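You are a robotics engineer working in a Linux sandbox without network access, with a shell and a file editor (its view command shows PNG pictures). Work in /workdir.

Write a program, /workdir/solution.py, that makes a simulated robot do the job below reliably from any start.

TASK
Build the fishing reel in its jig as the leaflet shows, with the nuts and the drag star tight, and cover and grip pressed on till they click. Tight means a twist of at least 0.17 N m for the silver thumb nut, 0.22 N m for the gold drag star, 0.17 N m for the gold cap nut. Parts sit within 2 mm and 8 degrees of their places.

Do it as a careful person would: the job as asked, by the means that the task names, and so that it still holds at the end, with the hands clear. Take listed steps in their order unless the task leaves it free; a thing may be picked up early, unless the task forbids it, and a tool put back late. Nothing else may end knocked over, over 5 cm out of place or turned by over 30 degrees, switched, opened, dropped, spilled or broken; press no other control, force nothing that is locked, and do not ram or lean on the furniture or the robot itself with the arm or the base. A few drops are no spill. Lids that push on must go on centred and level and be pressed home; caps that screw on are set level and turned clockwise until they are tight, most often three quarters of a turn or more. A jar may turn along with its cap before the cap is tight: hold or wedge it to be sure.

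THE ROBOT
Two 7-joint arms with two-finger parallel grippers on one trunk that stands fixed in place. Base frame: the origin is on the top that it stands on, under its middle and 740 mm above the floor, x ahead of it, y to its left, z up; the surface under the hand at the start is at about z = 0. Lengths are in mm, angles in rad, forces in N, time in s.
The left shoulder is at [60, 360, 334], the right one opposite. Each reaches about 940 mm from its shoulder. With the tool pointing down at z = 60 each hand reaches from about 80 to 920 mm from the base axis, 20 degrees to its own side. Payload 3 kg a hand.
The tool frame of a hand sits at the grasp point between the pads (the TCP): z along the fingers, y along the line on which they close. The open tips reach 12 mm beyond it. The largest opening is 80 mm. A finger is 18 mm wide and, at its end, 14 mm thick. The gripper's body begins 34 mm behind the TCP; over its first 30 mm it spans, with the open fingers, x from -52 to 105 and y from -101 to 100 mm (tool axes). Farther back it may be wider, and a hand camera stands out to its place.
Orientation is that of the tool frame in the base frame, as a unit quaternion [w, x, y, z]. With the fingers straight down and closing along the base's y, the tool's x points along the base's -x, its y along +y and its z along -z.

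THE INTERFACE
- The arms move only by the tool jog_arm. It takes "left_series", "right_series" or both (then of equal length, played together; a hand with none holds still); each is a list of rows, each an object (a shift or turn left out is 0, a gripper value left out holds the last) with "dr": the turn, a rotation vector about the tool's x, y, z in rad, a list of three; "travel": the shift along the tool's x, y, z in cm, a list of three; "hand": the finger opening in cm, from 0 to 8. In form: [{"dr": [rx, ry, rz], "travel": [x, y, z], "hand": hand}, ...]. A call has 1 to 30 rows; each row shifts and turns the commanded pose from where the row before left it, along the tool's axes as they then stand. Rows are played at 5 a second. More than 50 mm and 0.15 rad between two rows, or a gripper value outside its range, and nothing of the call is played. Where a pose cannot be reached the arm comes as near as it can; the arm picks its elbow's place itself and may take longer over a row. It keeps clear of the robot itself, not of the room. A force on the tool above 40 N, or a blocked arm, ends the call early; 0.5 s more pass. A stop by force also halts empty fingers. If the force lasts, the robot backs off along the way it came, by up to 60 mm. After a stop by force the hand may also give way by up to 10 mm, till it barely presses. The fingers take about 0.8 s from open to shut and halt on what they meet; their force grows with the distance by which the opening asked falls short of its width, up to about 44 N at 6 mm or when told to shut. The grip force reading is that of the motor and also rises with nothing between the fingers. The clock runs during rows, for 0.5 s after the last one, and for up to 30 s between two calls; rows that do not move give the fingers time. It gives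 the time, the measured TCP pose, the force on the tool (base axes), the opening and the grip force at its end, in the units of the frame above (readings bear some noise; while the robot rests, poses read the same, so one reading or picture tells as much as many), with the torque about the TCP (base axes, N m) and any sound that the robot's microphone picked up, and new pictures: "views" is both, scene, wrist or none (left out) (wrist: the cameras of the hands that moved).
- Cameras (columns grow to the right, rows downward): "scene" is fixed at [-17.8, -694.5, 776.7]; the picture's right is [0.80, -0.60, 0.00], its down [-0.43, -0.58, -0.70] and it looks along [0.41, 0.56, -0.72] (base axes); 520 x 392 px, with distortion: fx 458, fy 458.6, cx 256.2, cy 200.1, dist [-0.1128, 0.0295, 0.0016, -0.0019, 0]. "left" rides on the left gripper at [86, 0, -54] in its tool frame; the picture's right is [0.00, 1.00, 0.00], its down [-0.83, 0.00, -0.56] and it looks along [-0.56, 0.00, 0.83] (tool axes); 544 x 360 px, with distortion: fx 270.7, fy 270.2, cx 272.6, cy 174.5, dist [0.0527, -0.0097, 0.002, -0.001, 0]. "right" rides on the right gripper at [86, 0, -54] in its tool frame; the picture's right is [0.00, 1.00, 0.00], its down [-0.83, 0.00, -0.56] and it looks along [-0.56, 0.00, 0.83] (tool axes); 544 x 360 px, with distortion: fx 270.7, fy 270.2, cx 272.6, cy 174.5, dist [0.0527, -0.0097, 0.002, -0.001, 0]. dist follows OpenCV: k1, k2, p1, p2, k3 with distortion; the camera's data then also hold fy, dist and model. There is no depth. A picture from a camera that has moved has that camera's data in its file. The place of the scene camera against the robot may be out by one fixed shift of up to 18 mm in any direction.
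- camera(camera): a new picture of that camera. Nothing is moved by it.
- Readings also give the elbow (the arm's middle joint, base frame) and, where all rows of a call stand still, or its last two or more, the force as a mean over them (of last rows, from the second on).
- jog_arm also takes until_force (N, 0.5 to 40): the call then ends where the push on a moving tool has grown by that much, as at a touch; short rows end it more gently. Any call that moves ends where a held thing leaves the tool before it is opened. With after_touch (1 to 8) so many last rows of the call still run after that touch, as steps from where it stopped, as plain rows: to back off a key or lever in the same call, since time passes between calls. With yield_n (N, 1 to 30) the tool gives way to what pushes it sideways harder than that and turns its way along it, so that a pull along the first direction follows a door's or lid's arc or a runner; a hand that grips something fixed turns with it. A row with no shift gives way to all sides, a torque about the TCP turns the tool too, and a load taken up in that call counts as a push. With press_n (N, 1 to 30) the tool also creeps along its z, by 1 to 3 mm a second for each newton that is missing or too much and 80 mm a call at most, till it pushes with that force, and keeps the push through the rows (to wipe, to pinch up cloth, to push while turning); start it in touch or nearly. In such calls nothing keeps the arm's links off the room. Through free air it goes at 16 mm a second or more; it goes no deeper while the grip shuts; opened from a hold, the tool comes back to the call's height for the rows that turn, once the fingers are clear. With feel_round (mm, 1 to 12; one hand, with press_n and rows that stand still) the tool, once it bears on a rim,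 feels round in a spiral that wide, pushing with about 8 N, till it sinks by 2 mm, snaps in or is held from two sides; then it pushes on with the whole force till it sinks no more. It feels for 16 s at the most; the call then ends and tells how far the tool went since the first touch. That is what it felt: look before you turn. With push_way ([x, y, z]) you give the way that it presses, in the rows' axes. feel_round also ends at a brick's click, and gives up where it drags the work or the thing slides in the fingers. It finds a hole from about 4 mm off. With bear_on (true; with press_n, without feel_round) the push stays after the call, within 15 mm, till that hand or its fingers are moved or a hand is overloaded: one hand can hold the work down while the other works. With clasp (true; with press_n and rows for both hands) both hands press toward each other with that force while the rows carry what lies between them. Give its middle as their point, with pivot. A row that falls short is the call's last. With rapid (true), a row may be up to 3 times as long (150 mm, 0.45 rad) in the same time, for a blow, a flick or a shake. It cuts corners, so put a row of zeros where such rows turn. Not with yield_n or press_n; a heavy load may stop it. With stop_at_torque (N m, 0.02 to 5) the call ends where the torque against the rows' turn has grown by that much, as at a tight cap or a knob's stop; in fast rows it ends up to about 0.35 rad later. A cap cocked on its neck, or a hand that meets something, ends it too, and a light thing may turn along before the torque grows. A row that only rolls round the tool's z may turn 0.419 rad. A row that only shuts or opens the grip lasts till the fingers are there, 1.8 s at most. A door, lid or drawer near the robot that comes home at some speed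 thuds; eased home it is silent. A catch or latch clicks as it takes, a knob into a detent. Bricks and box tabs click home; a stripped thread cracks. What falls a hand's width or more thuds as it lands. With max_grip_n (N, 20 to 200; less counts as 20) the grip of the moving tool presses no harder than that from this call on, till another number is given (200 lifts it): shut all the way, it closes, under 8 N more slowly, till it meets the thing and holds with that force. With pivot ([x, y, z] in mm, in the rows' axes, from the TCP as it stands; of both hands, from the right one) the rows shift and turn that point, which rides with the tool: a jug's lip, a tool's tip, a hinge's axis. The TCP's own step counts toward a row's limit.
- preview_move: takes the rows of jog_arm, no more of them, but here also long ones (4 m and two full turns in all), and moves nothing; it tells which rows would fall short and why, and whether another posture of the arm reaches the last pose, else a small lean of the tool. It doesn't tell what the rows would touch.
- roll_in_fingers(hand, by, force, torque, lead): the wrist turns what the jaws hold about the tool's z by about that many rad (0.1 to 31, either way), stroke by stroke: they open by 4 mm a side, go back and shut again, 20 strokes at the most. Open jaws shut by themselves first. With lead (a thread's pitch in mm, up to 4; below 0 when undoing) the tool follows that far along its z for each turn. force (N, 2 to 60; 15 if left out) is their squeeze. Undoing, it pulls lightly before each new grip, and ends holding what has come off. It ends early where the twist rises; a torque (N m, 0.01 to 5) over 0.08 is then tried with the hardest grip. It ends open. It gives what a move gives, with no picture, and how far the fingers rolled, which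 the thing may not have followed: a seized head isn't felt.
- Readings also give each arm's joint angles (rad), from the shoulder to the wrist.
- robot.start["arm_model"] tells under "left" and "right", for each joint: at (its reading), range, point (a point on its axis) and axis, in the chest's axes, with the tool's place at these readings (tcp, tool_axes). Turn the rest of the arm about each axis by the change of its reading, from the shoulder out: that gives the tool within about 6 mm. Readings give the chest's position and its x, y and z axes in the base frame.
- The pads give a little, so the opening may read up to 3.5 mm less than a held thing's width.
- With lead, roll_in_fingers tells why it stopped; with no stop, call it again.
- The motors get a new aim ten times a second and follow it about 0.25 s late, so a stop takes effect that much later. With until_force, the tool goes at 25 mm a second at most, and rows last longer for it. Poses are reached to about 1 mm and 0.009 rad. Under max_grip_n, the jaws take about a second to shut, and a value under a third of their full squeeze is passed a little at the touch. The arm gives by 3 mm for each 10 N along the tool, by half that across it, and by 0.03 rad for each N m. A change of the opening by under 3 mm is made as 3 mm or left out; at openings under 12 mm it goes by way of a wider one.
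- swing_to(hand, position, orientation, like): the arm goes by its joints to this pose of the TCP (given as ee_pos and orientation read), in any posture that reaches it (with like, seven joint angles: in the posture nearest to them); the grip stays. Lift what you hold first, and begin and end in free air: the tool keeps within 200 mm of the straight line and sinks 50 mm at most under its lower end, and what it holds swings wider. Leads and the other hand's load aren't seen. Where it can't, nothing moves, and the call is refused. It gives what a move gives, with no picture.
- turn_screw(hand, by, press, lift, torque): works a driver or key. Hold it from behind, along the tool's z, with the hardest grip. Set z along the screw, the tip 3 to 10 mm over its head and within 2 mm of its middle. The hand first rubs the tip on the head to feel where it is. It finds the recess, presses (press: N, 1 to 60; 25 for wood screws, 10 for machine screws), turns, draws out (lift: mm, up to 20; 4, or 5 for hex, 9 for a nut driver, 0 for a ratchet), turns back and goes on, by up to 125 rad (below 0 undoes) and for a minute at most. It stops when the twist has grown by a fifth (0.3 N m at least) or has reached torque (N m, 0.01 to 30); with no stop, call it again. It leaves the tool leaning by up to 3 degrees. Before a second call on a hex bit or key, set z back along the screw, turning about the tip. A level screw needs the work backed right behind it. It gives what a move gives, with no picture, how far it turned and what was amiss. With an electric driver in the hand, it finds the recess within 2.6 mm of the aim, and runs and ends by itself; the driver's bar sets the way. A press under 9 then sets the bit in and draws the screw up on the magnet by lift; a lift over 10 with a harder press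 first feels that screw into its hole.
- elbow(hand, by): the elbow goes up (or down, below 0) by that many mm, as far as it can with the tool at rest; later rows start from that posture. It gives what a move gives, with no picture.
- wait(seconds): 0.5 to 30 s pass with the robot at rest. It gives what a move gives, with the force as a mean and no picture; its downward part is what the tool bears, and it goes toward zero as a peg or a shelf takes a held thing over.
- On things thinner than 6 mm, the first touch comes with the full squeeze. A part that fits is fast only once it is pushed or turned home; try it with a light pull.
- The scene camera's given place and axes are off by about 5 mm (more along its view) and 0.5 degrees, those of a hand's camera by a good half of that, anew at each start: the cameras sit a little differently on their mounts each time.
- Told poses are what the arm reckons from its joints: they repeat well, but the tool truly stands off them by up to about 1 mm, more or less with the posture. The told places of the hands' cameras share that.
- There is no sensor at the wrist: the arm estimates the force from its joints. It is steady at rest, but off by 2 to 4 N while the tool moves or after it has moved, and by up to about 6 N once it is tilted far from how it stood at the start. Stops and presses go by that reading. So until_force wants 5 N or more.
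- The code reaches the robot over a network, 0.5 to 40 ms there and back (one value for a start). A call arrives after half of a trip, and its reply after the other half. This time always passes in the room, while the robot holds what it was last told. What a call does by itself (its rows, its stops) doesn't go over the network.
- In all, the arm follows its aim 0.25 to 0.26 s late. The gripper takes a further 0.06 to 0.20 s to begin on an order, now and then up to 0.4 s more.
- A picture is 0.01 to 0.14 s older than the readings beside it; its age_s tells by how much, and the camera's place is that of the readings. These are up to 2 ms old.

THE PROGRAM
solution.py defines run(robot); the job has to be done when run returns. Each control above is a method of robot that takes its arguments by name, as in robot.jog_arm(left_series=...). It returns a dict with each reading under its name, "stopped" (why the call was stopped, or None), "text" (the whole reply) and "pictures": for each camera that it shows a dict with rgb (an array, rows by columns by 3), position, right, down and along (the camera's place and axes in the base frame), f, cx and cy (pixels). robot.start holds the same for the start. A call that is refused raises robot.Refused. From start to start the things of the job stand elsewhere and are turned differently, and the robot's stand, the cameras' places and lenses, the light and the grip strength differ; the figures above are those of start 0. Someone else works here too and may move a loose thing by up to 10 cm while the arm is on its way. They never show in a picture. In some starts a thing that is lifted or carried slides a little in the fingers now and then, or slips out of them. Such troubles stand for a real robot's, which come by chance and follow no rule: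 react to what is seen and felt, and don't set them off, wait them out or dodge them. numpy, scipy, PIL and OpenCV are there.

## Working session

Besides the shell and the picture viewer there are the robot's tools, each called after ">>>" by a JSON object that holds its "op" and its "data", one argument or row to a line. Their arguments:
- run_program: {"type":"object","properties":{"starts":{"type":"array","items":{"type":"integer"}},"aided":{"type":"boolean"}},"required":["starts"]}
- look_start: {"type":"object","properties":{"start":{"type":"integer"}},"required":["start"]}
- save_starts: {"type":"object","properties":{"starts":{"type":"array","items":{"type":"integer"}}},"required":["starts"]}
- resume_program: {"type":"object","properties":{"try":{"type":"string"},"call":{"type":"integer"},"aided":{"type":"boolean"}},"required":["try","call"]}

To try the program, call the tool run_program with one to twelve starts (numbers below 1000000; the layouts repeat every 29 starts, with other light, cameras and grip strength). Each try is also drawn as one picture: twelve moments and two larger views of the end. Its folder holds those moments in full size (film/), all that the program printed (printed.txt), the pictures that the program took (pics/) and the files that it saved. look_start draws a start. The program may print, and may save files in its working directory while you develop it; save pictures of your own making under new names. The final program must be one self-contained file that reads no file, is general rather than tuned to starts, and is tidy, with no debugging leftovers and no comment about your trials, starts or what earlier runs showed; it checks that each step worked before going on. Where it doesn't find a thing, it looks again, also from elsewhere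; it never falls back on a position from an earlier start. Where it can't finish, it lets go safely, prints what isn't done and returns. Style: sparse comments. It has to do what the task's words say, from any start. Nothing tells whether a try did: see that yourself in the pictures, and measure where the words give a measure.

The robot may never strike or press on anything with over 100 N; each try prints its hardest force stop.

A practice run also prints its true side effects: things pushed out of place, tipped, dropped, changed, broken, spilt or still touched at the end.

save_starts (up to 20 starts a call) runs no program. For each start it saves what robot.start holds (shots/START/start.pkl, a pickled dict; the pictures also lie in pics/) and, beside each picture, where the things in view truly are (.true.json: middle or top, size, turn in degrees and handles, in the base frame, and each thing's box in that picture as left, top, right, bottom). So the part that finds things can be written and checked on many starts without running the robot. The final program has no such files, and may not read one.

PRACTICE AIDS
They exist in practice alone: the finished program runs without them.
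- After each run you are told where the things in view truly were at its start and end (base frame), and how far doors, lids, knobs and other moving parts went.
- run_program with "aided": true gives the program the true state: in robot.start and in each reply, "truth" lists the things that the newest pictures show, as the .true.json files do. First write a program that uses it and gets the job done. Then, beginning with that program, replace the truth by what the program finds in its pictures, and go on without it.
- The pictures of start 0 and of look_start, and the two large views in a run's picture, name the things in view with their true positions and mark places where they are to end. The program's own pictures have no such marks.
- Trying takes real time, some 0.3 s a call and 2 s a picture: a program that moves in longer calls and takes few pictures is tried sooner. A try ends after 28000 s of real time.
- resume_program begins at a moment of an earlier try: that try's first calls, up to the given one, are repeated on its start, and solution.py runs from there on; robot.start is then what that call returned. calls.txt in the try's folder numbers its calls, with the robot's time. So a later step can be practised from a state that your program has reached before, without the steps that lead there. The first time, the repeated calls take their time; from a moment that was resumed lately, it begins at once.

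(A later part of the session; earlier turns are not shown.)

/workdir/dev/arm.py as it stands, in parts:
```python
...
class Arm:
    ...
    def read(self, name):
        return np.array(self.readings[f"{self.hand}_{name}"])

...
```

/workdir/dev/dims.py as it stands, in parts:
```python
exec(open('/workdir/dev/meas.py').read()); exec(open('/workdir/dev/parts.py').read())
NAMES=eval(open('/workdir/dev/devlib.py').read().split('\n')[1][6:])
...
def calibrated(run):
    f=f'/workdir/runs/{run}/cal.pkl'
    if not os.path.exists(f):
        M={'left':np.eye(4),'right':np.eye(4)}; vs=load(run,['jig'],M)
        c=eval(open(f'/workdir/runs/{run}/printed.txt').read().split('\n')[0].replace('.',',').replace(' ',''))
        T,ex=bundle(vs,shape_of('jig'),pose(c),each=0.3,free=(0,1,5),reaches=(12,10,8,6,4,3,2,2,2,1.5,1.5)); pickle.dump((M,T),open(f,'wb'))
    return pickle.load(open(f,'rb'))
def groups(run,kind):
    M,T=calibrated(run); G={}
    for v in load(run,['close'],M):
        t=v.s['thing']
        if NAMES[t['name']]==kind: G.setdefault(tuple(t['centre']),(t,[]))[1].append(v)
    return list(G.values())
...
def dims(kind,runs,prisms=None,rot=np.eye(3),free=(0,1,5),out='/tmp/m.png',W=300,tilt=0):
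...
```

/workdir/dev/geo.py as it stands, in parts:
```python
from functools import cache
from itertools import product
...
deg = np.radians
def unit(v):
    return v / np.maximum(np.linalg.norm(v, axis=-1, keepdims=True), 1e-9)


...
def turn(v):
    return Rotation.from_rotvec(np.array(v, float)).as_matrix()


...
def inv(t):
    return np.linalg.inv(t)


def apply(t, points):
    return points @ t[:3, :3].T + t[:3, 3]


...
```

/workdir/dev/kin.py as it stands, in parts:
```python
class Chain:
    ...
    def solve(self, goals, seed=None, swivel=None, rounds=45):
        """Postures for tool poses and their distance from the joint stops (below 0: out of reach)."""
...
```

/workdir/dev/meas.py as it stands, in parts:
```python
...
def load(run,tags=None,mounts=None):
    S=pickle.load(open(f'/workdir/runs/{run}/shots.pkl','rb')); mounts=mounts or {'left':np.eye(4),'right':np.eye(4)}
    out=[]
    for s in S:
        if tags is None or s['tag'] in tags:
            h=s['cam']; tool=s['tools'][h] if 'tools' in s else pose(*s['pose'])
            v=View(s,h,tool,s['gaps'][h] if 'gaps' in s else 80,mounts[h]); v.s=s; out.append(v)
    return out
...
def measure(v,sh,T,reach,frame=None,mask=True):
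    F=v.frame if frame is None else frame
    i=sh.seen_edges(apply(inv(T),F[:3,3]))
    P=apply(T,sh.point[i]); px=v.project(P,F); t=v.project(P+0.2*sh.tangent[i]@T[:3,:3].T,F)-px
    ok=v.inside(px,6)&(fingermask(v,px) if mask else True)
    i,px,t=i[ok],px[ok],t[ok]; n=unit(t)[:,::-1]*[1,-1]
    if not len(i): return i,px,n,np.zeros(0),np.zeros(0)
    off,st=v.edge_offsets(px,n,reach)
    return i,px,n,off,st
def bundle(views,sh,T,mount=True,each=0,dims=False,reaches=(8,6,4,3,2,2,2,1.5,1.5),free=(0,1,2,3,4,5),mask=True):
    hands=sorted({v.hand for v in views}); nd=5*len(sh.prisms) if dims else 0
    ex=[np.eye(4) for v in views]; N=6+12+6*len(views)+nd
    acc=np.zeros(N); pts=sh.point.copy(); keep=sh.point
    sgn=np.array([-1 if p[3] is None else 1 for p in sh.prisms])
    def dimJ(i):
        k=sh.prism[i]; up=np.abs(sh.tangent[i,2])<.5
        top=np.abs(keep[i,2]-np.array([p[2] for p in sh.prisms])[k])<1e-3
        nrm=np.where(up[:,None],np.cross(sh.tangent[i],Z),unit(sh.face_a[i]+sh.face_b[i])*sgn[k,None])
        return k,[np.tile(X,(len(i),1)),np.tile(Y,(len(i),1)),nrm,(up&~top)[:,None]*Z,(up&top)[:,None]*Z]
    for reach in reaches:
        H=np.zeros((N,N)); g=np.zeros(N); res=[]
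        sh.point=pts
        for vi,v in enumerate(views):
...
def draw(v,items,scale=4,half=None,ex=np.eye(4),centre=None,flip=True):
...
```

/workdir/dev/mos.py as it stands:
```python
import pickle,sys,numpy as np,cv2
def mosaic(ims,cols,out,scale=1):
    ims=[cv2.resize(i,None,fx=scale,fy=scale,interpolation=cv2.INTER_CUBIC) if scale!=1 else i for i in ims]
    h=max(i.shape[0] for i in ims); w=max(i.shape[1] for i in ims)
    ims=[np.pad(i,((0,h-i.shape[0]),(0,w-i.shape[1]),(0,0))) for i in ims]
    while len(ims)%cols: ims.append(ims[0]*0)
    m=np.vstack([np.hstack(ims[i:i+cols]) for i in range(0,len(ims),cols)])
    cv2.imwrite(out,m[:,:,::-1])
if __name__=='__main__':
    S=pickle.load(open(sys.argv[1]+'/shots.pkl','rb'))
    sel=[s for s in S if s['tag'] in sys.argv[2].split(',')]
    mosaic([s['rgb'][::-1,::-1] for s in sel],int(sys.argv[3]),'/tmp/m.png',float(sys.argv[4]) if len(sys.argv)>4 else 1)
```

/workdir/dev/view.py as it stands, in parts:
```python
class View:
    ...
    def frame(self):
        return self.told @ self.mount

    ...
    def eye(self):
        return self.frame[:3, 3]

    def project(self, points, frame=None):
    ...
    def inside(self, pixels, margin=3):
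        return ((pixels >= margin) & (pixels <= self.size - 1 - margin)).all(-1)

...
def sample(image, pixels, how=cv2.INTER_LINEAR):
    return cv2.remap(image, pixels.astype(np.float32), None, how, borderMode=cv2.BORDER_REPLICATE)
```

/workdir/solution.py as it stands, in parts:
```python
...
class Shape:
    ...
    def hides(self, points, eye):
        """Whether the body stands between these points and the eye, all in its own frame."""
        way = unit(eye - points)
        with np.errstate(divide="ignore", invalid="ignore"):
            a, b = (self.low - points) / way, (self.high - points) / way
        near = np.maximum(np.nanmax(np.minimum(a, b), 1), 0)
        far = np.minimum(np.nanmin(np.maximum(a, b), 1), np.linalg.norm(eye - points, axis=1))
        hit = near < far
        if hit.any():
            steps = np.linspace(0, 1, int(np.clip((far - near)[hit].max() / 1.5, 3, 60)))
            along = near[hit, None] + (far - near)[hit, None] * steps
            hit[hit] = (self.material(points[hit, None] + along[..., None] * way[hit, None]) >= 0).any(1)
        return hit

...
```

View /tmp/m.png

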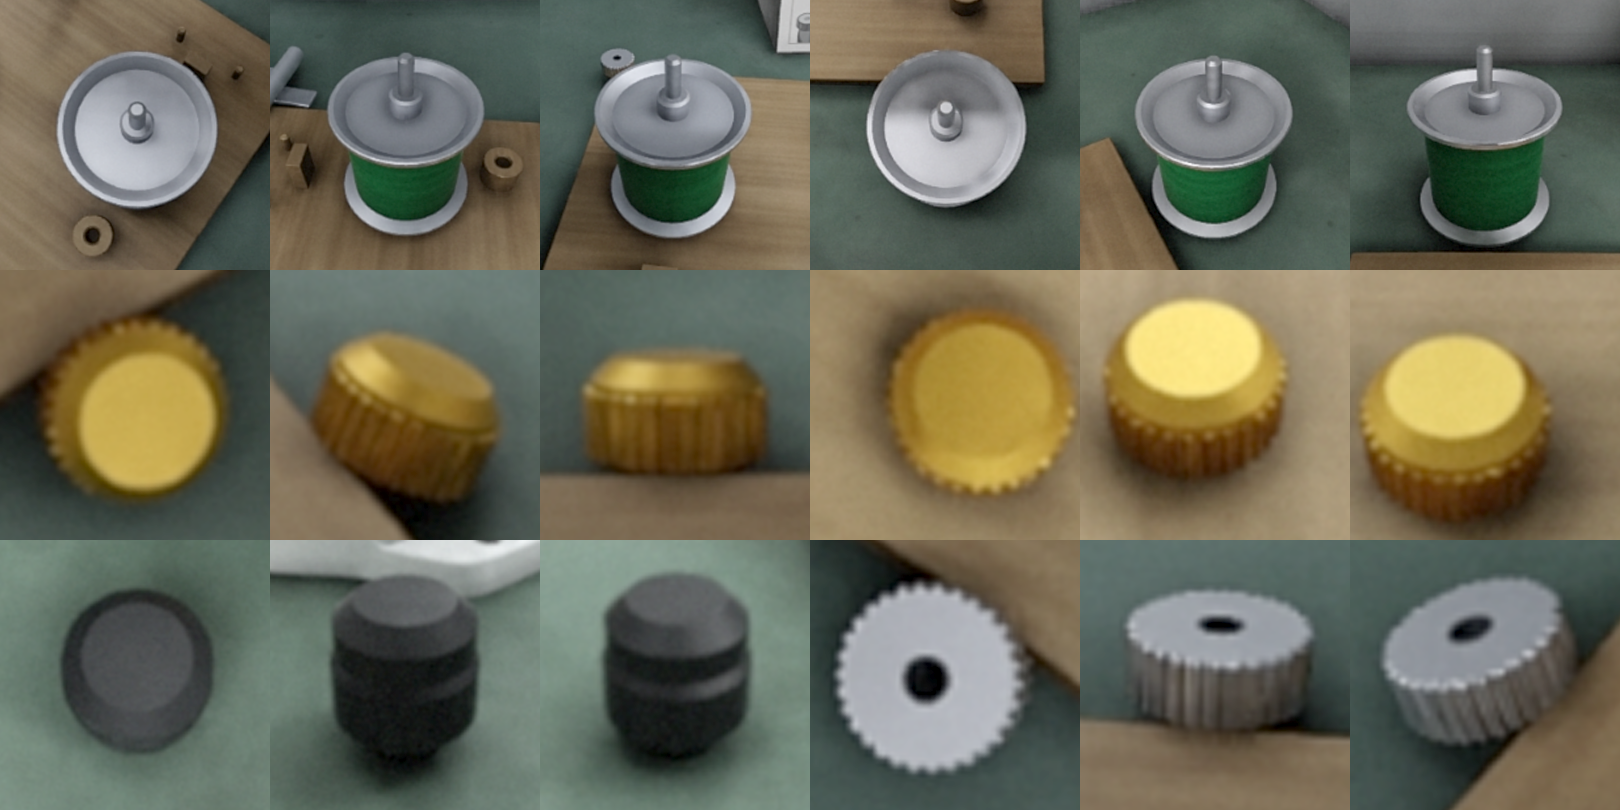

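```bash
cd /workdir/dev; cp shape.py /tmp/shape_old.py; cp parts.py /tmp/parts_old.py; cat > shape.py <<'EOF'
GOLD, SILVER, BLACK, BRAID, WOOD, MAT = range(6)
_n = np.arange(240) + 0.5
OUTLOOKS = np.c_[np.sqrt(1 - (1 - _n / 120) ** 2)[:, None] * np.c_[np.cos(2.39996 * _n), np.sin(2.39996 * _n)], 1 - _n / 120]


def circle(r, x=0.0, y=0.0):
    a = np.linspace(0, 2 * np.pi, int(np.clip(4 * r, 20, 120)), endpoint=False)
    return np.c_[x + r * np.cos(a), y + r * np.sin(a)]


def oblong(dx, dy, x=0.0, y=0.0):
    return np.array([[-dx, -dy], [dx, -dy], [dx, dy], [-dx, dy]]) / 2 + [x, y]


def hull(*outlines):
    return cv2.convexHull(np.vstack(outlines).astype(np.float32))[:, 0].astype(float)


def prism(material, outline, foot, top):
    return material, outline, np.array([[0.0, foot], [0.0, top]])


def lathe(material, *profile, at=(0.0, 0.0)):
    """A turned body from (radius, height) pairs, bottom first."""
    widest = max(r for r, _ in profile)
    return material, circle(widest, *at), np.array(profile, float) - [widest, 0]


def rod(material, radius, foot, top, at=(0.0, 0.0)):
    return lathe(material, (radius, foot), (radius, top), at=at)


class Shape:
    """A body made of upright convex solids; one without a material cuts a hole."""

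    def __init__(self, *solids, cell=0.5):
        self.solids, self.cell = solids, cell
        corners = np.vstack([np.c_[o, np.full(len(o), z)] for m, o, p in solids if m is not None for z in p[:, 1]])
        self.low, self.high = corners.min(0), corners.max(0)
        self.middle, self.radius = (self.low + self.high) / 2, np.linalg.norm(self.high - self.low) / 2
        self.origin = self.low - 2 * cell
        self.grid = np.full(np.ceil((self.high - self.low) / cell).astype(int) + 4, -1, np.int8)
        x, y, z = (self.origin[i] + (np.arange(n) + 0.5) * cell for i, n in enumerate(self.grid.shape))
        rows = []
        for material, outline, profile in solids:
            sides = np.c_[np.roll(outline, -1, 0) - outline, np.zeros(len(outline))]
            normals = unit(np.cross(sides, Z))
            outside = reduce(np.maximum, ((x[:, None] - p[0]) * n[0] + (y - p[1]) * n[1] for p, n in zip(outline, normals)))
            grown = np.interp(z, profile[:, 1], profile[:, 0], -np.inf, -np.inf)
            self.grid[outside[..., None] < grown] = -1 if material is None else material
            rows += self.edges_of(outline, sides, normals, profile, -1 if material is None else 1)
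        self.keep_open_edges(np.array(rows))
        self.sample_skin()

    def material(self, points):
        index = np.clip(((points - self.origin) / self.cell).astype(int), 0, np.array(self.grid.shape) - 1)
        return self.grid[index[..., 0], index[..., 1], index[..., 2]]

    def edges_of(self, outline, sides, normals, profile, sign):
        """Rows of point, tangent, the two faces' normals, sharpness and length."""
        def spread(length):
            n = max(1, round(length / (3 * self.cell)))
            return [((i + 0.5) / n, length / n) for i in range(n)]

        rises = np.diff(profile, axis=0)
        slopes = np.vstack([[0, -1], unit(rises[:, ::-1] * [1, -1]), [0, 1]])
        rows, round_one = [], np.ptp(profile[:, 0]) > 0
        for start, side, normal, before in zip(np.c_[outline, 0 * outline[:, 0]], sides, normals, np.roll(normals, 1, 0)):
            faces, last = (sign * slopes @ [n, Z] for n in (normal, before))
            for k, level in enumerate(profile @ [normal, Z]):
                size = 1 + round_one * profile[k, 0] / (np.ptp(outline[:, 0]) / 2)
                rows += [[*(start + t * side + level), *unit(side), *faces[k], *faces[k + 1], 1, length * size]
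                         for t, length in spread(np.linalg.norm(side))]
            for k in np.flatnonzero(rises[:, 1] > 0):
                foot, way = np.array([profile[k], rises[k]]) @ [unit(normal + before), Z]
                rows += [[*(start + foot + t * way), *unit(way), *faces[k + 1], *last[k + 1], normal @ before < 0.75, length]
                         for t, length in spread(np.linalg.norm(way))]
        return rows

    def keep_open_edges(self, rows):
        point, a, b, sharp = rows[:, :3], rows[:, 6:9].copy(), rows[:, 9:12].copy(), rows[:, 12] > 0
        lap = np.where(sharp, (a * b).sum(1), 0)[:, None]
        a, b = (1.3 * self.cell * (p - lap * q) / (1 - lap ** 2) for p, q in ((a, b), (b, a)))
        around = np.array([self.material(point + i * a + j * b) for i in (-1, 1) for j in (-1, 1)])
        count = (around >= 0).sum(0)
        for which, odd_one, flip in ((3, around[1] < 0, 6), (3, around[2] < 0, 9), (1, around[1] >= 0, 9), (1, around[2] >= 0, 6)):
            rows[(count == which) & odd_one & sharp, flip:flip + 3] *= -1
        mixed = (count == 2) & (around.max(0) != np.where(around < 0, 9, around).min(0))
        keep = np.where(sharp, (count % 2 == 1) | mixed, (around[0] >= 0) & (around[3] < 0))
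        self.point, self.tangent, self.face_a, self.face_b = np.split(rows[keep, :12], 4, 1)
        self.sharp, self.length, self.inner = sharp[keep], rows[keep, 13], (sharp & (count > 1))[keep]

    def sample_skin(self):
        solid = self.grid >= 0
        points = self.origin + (np.argwhere(solid & ~ndimage.binary_erosion(solid)) + 0.5) * self.cell
        spacing = max(1.5, self.cell * np.sqrt(len(points) / 1500))
        mixed = np.random.default_rng(0).permutation(len(points))
        _, keep, count = np.unique(points[mixed] // spacing, axis=0, return_index=True, return_counts=True)
        self.skin, self.skin_area = points[mixed[keep]], count * self.cell ** 2
        offsets = np.argwhere(np.ones((5, 5, 5))) - 2
        self.skin_normal = unit((self.material(self.skin[:, None] + offsets * self.cell) < 0) @ offsets.astype(float))
        self.skin_material = self.material(self.skin)

    def hides(self, points, eye):
        """Whether the body stands between these points and the eye, all in its own frame."""
        way = unit(eye - points)
        with np.errstate(divide="ignore", invalid="ignore"):
            a, b = (self.low - points) / way, (self.high - points) / way
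        near = np.maximum(np.nanmax(np.minimum(a, b), 1), 0)
        far = np.minimum(np.nanmin(np.maximum(a, b), 1), np.linalg.norm(eye - points, axis=1))
        hit = near < far
        if hit.any():
            steps = np.linspace(0, 1, int(np.clip((far - near)[hit].max() / 1.5, 3, 60)))
            along = near[hit, None] + (far - near)[hit, None] * steps
            hit[hit] = (self.material(points[hit, None] + along[..., None] * way[hit, None]) >= 0).any(1)
        return hit

    def seen_edges(self, eye):
        """The edge points in view, and which of them lie on an outline."""
        way = eye - self.point
        a, b = (way * self.face_a).sum(1) > 0, (way * self.face_b).sum(1) > 0
        index = np.flatnonzero(np.where(self.inner, a & b, np.where(self.sharp, a | b, a != b)))
        off = self.point[index] + 1.6 * self.cell * unit(self.face_a[index] + self.face_b[index])
        index = index[~self.hides(off, eye)]
        return index, (a != b)[index]

    def seen_skin(self, eye):
        """The skin points in view, and the area that each one shows."""
        facing = (unit(eye - self.skin) * self.skin_normal).sum(1)
        index = np.flatnonzero(facing > 0.1)
        index = index[~self.hides(self.skin[index] + 2.5 * self.cell * self.skin_normal[index], eye)]
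        return index, (facing * self.skin_area)[index]
EOF
cat > parts.py <<'EOF'
WALLS_FROM_JIG, WALLS_AT_WORST = np.array([415.0, 600.0]), np.array([630.0, 590.0])


def polar(r, angle):
    return r * np.cos(deg(angle)), r * np.sin(deg(angle))


LONG_RODS, SHORT_RODS = [polar(44, 110), polar(44, -110)], [polar(44, 30), polar(44, -30)]
SHAFT, PIN, TUBES = (-24.0, 0.0), (62.0, 0.0), [(0.0, 22.0), (0.0, -22.0)]
STAR_ARMS = [hull(circle(3.6, 9, 0), circle(4.3, 22.7, 0)) @ turn(Z * a)[:2, :2].T for a in deg(np.arange(0, 360, 72))]


def bore(top, at=(0.0, 0.0)):
    return lathe(None, (4.6, 0), (3.1, 1.5), (3.1, top - 1.5), (4.6, top), at=at)


SOLIDS = {
    "bush": [lathe(GOLD, (7.3, 0), (7.3, 6.2), (11, 6.2), (11, 15.7)), lathe(None, (3.3, 0), (3.3, 14), (5, 15.7))],
    "spool": [lathe(SILVER, (3, 0), (3, 6), (35.5, 6), (35.5, 8), (30, 13), (30, 60), (35.5, 66), (35.5, 68)),
              rod(BRAID, 30, 13, 60), lathe(None, (28, 62), (34, 68)), lathe(SILVER, (7, 62), (7, 70), (3, 70), (3, 92))],
    "pillar": [rod(SILVER, 6.5, 0, 64), bore(64)],
    "foot": [*(rod(SILVER, 6.5, 0, 64, at) for at in TUBES), prism(SILVER, oblong(5, 44, 3), 20, 44),
             prism(SILVER, oblong(12, 20, 11), 24, 40), prism(SILVER, oblong(3.5, 91.5, 17.7), 23, 41),
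             *(bore(64, at) for at in TUBES)],
    "head plate": [rod(BLACK, 52, 0, 9), rod(SILVER, 6, 9, 57, SHAFT), prism(SILVER, oblong(8, 7, *SHAFT), 57, 65),
                   rod(SILVER, 3, 65, 75, SHAFT), *(rod(None, 3.1, 0, 9, at) for at in LONG_RODS + SHORT_RODS + [(0, 0)])],
    "nut": [lathe(SILVER, (7, 0), (7, 4), (12.2, 4), (12.2, 14)), rod(None, 2.9, 0, 14)],
    "gear": [rod(GOLD, 17, 0, 10), rod(None, 6.2, 0, 10)],
    "pinion": [rod(SILVER, 6.7, 0, 12), rod(None, 3.2, 0, 12)],
    "black washer": [rod(BLACK, 15, 0, 2.5), rod(None, 6.1, 0, 2.5)],
    "steel washer": [rod(SILVER, 15, 0, 3), rod(None, 6.3, 0, 3)],
    "sleeve": [lathe(SILVER, (15, 0), (15, 2), (9, 2), (9, 17)), rod(None, 6, 0, 17)],
    "cover": [prism(BLACK, hull(circle(21.4), circle(11.7, 24)), 0, 25), prism(None, hull(circle(19), circle(9.3, 24)), 0, 22),
              rod(None, 9.4, 0, 25)],
    "star": [rod(GOLD, 10.4, 0, 11.7), *(prism(GOLD, arm, 2, 10.7) for arm in STAR_ARMS), rod(None, 5.8, 0, 12)],
    "crank": [prism(SILVER, hull(circle(9, -15), circle(9, *PIN)), 0, 7.5), prism(None, oblong(8, 7), 0, 8),
              rod(SILVER, 2.8, 7.5, 29.6, PIN)],
    "cap": [lathe(GOLD, (12.2, 0), (12.2, 10), (9, 14)), rod(None, 3, 0, 10)],
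    "grip": [lathe(BLACK, (7.5, 0), (7.5, 5), (11, 5), (13.5, 8), (13.5, 27), (9.5, 32)), rod(None, 3.1, 0, 24)],
    "jig": [prism(WOOD, hull(*(circle(6, x, y) for x in (-66.5, 66.5) for y in (-66.5, 66.5))), 0, 18),
            rod(BLACK, 51.8, 18, 27), rod(None, 7.8, 20, 27), *(rod(SILVER, 2.7, 27, 110, at) for at in LONG_RODS),
            *(rod(SILVER, 2.7, 27, 97.5, at) for at in SHORT_RODS),
            *(rod(SILVER, 6.1, 18, 24.3, polar(59, a)) for a in (45, 135, 225, 315))],
    "left board": [prism(WOOD, oblong(220, 320), 0, 10), prism(WOOD, oblong(9, 18, -62, 100), 10, 33),
                   rod(WOOD, 10, 10, 18, (-71, -126)), rod(WOOD, 11, 10, 27, (58, 111)),
                   *(rod(WOOD, 2.8, 10, 22, at) for at in ((-71, -61), (-71, -6), (-78, 78), (-78, 122)))],
    "right board": [prism(WOOD, oblong(220, 320), 0, 10), *(prism(WOOD, oblong(26, 8, 70, y), 10, 20) for y in (-100, -63)),
                    *(lathe(WOOD, (10, 10), (10, 18), (5.5, 18), (5.5, 20), at=(-5, y)) for y in (125, 55, -15)),
                    rod(WOOD, 3, 10, 16, (-76, 126))],
    "post": [rod(BLACK, 58, 0, 60), prism(BLACK, oblong(150, 56, 5), 60, 90), prism(BLACK, oblong(90, 56, -65), 90, 400)],
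    "leaflet": [*(prism(SILVER, oblong(15, 420, 7 + z / 2), z, z + 10) for z in range(0, 265, 10)),
                prism(SILVER, oblong(193, 420, 96), 0, 3)],
}


@cache
def shape_of(kind):
    coarse = {"post": 3.0, "leaflet": 2.5, "left board": 1.0, "right board": 1.0}
    return Shape(*SOLIDS[kind], cell=coarse.get(kind, 0.5))
EOF
sed -i 's/^from functools import cache/from functools import cache, reduce/' geo.py
python3 - <<'EOF'
s=open('/workdir/dev/meas.py').read()
s=s.replace("i=sh.seen_edges(apply(inv(T),F[:3,3]))","i=sh.seen_edges(apply(inv(T),F[:3,3]))[0]").replace("sh.prisms])\n    def","sh.solids]) if 0 else 0\n    def").replace("sgn=np.array([-1 if p[3] is None else 1 for p in sh.solids]) if 0 else 0","sgn=0")
open('/workdir/dev/meas.py','w').write(s)
EOF
cat >> dims.py <<'EOF'
def tune(make,p0,data,steps=(4,3,3,2,2,2,1.5),free=(0,1,5)):
    """data: list of [views,T]; make(p)->solids. Gauss-Newton on p with the same edge rows."""
    p=np.array(p0,float); n=len(p)
    for reach in steps:
        sh=Shape(*make(p)); H=np.eye(n)*1.; g=np.zeros(n); D=[]
        for k in range(n):
            q=p.copy(); q[k]+=.05; s2=Shape.__new__(Shape); s2.cell=sh.cell; rows=[]
            for m,o,pr in make(q):
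                sides=np.c_[np.roll(o,-1,0)-o,np.zeros(len(o))]; rows+=s2.edges_of(o,sides,unit(np.cross(sides,Z)),pr,-1 if m is None else 1)
            rows=np.array(rows); d,j=cKDTree(np.c_[rows[:,:3],rows[:,3:6]]).query(np.c_[sh.point,sh.tangent]); D.append((rows[j,:3]-sh.point)/.05*(d<.08)[:,None])
        for item in data:
            vs,T=item
            with contextlib.redirect_stdout(io.StringIO()): T,ex=bundle(vs,sh,T,mount=False,each=.15,free=free,reaches=(reach,))
            item[1]=T
            for v,e in zip(vs,ex):
                F=v.frame@e; i,px,nr,off,st=measure(v,sh,T,reach,F); w=st/(st+.1)/(1+(off/(.3*reach))**2)
                J=np.array([((v.project(apply(T,sh.point[i]+.01*d[i]),F)-px)*nr).sum(1)/.01 for d in D]).T
                H+=J.T@(J*w[:,None]); g+=J.T@(w*off)
        p+=np.linalg.solve(H,g)
    print(p); return Shape(*make(p))
def upright(kind,runs):
    out=[]
    for r in runs:
        for t,vs in groups(r,kind):
            if not t['tilt']:
                T=start(t,vs,shape_of(kind)); T[2,3]=t['foot_top_z'][0]; out.append([vs,T])
    return out
RUNS=['010_start14']+['011_start%d'%k for k in (0,5,8,9,12,16,17,18)]
EOF
cat > /tmp/t5.py <<'EOF'
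exec(open('/workdir/dev/dims.py').read())
ims=[]
def show(sh,d): ims.extend(draw(v,[(sh,d[0][1])],400) for v in d[0][0])
d=upright('spool',RUNS); print(len(d))
sh=tune(lambda p:[lathe(SILVER,(3,0),(3,p[0]-2),(35.5,p[0]-2),(35.5,p[0]),(p[1],p[2]),(p[1],60),(35.5,p[3]-2),(35.5,p[3])),rod(BRAID,p[1],p[2],60),lathe(None,(p[4],p[5]),(34,p[3])),lathe(SILVER,(p[6],p[5]),(p[6],p[7]),(p[8],p[7]),(p[8],p[9]))],[8,30,13,66,28,61,7,70,3,92],d,(6,5,4,3,2,2)); show(sh,d)
d=upright('cap',RUNS); print(len(d))
sh=tune(lambda p:[lathe(GOLD,(p[0],p[1]),(p[0],p[2]),(p[3],p[4]))],[12.2,0,10,9,14],d); show(sh,d)
d=upright('grip',RUNS); print(len(d))
sh=tune(lambda p:[lathe(BLACK,(7.5,0),(7.5,5),(11,5),(p[0],p[1]),(p[0],p[2]),(p[3],p[4]))],[13.5,8,27,9.5,32],d); show(sh,d)
d=upright('nut',RUNS)[:6]; print(len(d))
sh=tune(lambda p:[lathe(SILVER,(7,0),(7,p[1]),(p[0],p[1]),(p[0],p[2])),rod(None,p[3],0,p[2])],[12.2,4,14,2.9],d); show(sh,d)
mosaic(ims,6,'/tmp/m.png',.7)
d=upright('head plate',RUNS)[:5]; print(len(d))
sh=tune(lambda p:[rod(BLACK,p[0],0,p[1]),rod(SILVER,p[2],p[1],p[3],(p[4],0)),prism(SILVER,oblong(p[5],p[6],p[4]),p[3],p[7]),rod(SILVER,p[8],p[7],p[9],(p[4],0)),*(rod(None,p[10],0,p[1],at) for at in LONG_RODS+SHORT_RODS+[(0,0)])],[52,9,6,57,-24,8,7,65,3,75,3.1],d)
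d=upright('crank',RUNS)[:5]; print(len(d))
sh=tune(lambda p:[prism(SILVER,hull(circle(p[0],p[1]),circle(p[0],p[2])),0,p[3]),prism(None,oblong(p[4],p[5]),0,p[3]),rod(SILVER,p[6],p[3],p[7],(p[8],0))],[9,-15,62,7.5,8,7,2.8,29.6,62],d)
EOF
time python3 /tmp/t5.py
```

```text
4
[ 7.15 28.7  10.22 66.82 28.31 62.71  7.4  71.77  3.38 91.33]
1
[11.95  0.61 10.68  9.36 13.84]
1
[13.35  8.07 28.06  9.36 32.22]
6
[12.87  4.75 13.97  2.65]
5
[ 51.84   8.86   6.03  58.14 -24.98   7.82   5.92  65.45   2.89  74.43   2.76]
5
[  9.19 -15.1   62.02   8.06   8.12   6.11   2.87  29.22  62.21]
real	0m43.687s
user	0m48.210s
sys	0m0.660s
```

View /tmp/m.png

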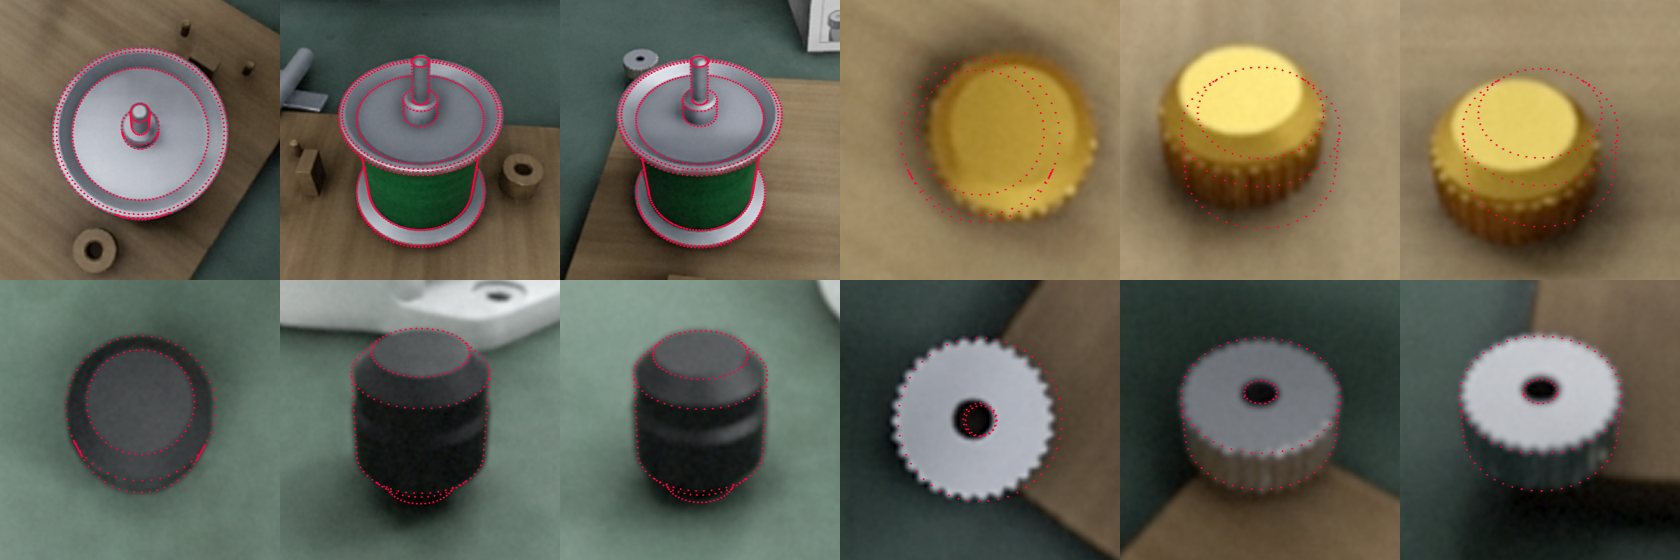

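```bash
cd /workdir/dev; python3 - <<'EOF'
s=open('parts.py').read()
s=s.replace("(-24.0, 0.0), (62.0, 0.0)","(-25.0, 0.0), (62.0, 0.0)")
a=s.index('    "spool"'); b=s.index('    "pillar"')
s=s[:a]+'''    "spool": [lathe(SILVER, (3, 0), (3, 5.2), (35.5, 5.2), (35.5, 7.2), (28.7, 10.2), (28.7, 61.5), (35.5, 65), (35.5, 67)),
              rod(BRAID, 28.7, 10.2, 61.5), lathe(None, (28.3, 62.7), (34, 67)),
              lathe(SILVER, (7.2, 62.7), (7.2, 71.8), (3.1, 71.8), (3.1, 91.5))],
'''+s[b:]
s=s.replace("rod(SILVER, 6, 9, 57, SHAFT), prism(SILVER, oblong(8, 7, *SHAFT), 57, 65)","rod(SILVER, 6, 9, 58, SHAFT), prism(SILVER, oblong(7.8, 5.8, *SHAFT), 58, 65.5)").replace("rod(SILVER, 3, 65, 75, SHAFT), *(rod(None, 3.1,","rod(SILVER, 2.8, 65.5, 74.6, SHAFT), *(rod(None, 2.9,")
s=s.replace("(7, 0), (7, 4), (12.2, 4), (12.2, 14)), rod(None, 2.9","(7, 0), (7, 4), (12.6, 4), (12.6, 14)), rod(None, 2.7")
s=s.replace("circle(9, *PIN)), 0, 7.5), prism(None, oblong(8, 7), 0, 8)","circle(9, *PIN)), 0, 8), prism(None, oblong(8.3, 6.3), 0, 8)").replace("2.8, 7.5, 29.6, PIN","2.8, 8, 29.5, PIN")
s=s.replace("(13.5, 8), (13.5, 27), (9.5, 32)","(13.4, 8), (13.4, 28), (9.4, 32)").replace("(12.2, 0), (12.2, 10), (9, 14)","(12.4, 0), (12.4, 10.3), (9.2, 14)").replace("circle(11.7, 24)","circle(11.2, 25)").replace("circle(9.3, 24)","circle(9, 25)")
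open('parts.py','w').write(s)
EOF
cat > /tmp/t9.py <<'EOF'
exec(open('/workdir/dev/dims.py').read())
rows=[]; bg=[]
for r in RUNS:
    M,TJ=calibrated(r); V=load(r,['survey','close'],M); k=int(r.split('start')[1]); st=pickle.load(open(f'/workdir/shots/{k}/start.pkl','rb')); W={}
    for h in M:
        c=np.log(cv2.GaussianBlur(st['pictures'][h]['rgb'].astype(np.float32),(0,0),1.5)+6)[335:,np.r_[:60,484:544]].reshape(-1,3); c=c[c.mean(1)>np.median(c.mean(1))].mean(0); W[h]=np.exp(c-c.mean())
    P=[]
    for kind in SOLIDS:
        for vs,T in upright(kind,[r]):
            with contextlib.redirect_stdout(io.StringIO()): T,ex=bundle(vs,shape_of(kind),T,mount=False,each=.15,free=(0,1,5),reaches=(6,4,3,2))
            P.append((kind,T))
    for v in V:
        c=np.log(cv2.GaussianBlur(v.rgb.astype(np.float32),(0,0),.7)/W[v.hand].astype(np.float32)+8); u=c[...,0]-c[...,1]; w=c[...,2]-c[...,1]; l=c.mean(2)
        mat=(u<-.13)&(w>-.25); wood=(u>.12)&(w<-.22)&(w>-.55); ok=(mat|wood).astype(np.float32)
        L=cv2.GaussianBlur(ok*(l-.3*wood),(0,0),40)/(cv2.GaussianBlur(ok,(0,0),40)+1e-6); f=np.dstack([u,w,l-L]).astype(np.float32)
        for kind,T in P:
            sh=shape_of(kind); i,a=sh.seen_skin(apply(inv(T),v.eye)); p=apply(T,sh.skin[i]); px=v.project(p); d=np.linalg.norm(p-v.eye,axis=1)
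            if not v.inside(px).all() or px[:,1].max()>250 or d.mean()>400: continue
            e=v.project(apply(T,sh.point[sh.seen_edges(apply(inv(T),v.eye))[0]])); good=cKDTree(e).query(px)[0]>1.5
            j=np.random.choice(len(i),60,p=a/a.sum()); j=j[good[j]]
            if len(j): rows.append(np.c_[sample(f,px[j][None])[0],sh.skin_material[i[j]],sh.skin_normal[i[j],2]])
        g=np.c_[np.random.uniform(0,600,3000),np.random.uniform(-500,590,3000)+TJ[1,3],np.zeros(3000)]; px=v.project(g)
        tr=np.array([t['centre'] for s in V for t in s.s['truth']]+[TJ[:3,3]+[x,y,0] for x in(-40,40) for y in (-40,40)]+[[60,y,z] for y in (360,0,-360) for z in range(0,400,50)]+[[x,y+TJ[1,3],z] for x,z in ((530,0),(560,100),(600,200),(650,0)) for y in range(-200,201,50)]); tr=np.unique(tr,axis=0)
        way=unit(g-v.eye); ds=np.linalg.norm(np.cross(tr[None]-v.eye,way[:,None]),axis=2); big=(tr[:,0]==60)|(tr[:,2]>35)|(tr[:,2]==0)
        ok=v.inside(px)&(px[:,1]<240)&((ds-np.where(big,110,35)).min(1)>0)&((g-v.eye)@v.frame[:3,2]>50)
        if ok.any(): bg.append(sample(f,px[ok][None])[0][:150])
rows=np.vstack(rows); bg=np.vstack(bg); pickle.dump((rows,bg),open('/tmp/col.pkl','wb'))
EOF
python3 /tmp/t9.py; cat > /tmp/t10.py <<'EOF'
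import pickle,numpy as np,cv2
rows,bg=pickle.load(open('/tmp/col.pkl','rb')); print(len(rows),len(bg))
im=np.full((1000,1650,3),255,np.uint8); col=[(0,170,255),(255,100,0),(0,0,0),(0,160,0)]
def plot(F,c,row):
    for k,(a,b,ra,rb) in enumerate(((0,1,(-1.2,.7),(-1.6,.3)),(0,2,(-1.2,.7),(-1.8,1.6)),(1,2,(-1.6,.3),(-1.8,1.6)))):
        x=((F[:,a]-ra[0])/(ra[1]-ra[0])*540+550*k).astype(int); y=(495-(F[:,b]-rb[0])/(rb[1]-rb[0])*490+500*row).astype(int); ok=(x>=0)&(x<1650)&(y>=0)&(y<1000); im[y[ok],x[ok]]=c
        for t in np.arange(-1.5,1.6,.5):
            if ra[0]<t<ra[1]: cv2.putText(im,'|%g'%t,(int((t-ra[0])/(ra[1]-ra[0])*540+550*k),495+500*row),0,.4,(0,0,200))
            if rb[0]<t<rb[1]: cv2.putText(im,'_%g'%t,(550*k,int(495-(t-rb[0])/(rb[1]-rb[0])*490+500*row)),0,.4,(0,0,200))
for row,sel in ((0,rows[:,4]>.6),(1,rows[:,4]<.6)):
    for m in range(4): plot(rows[sel&(rows[:,3]==m)][::2],col[m],row)
    plot(bg[::6],(160,120,255),row)
cv2.imwrite('/tmp/m.png',im)
EOF
python3 /tmp/t10.py
```

```text
24797 34980
```

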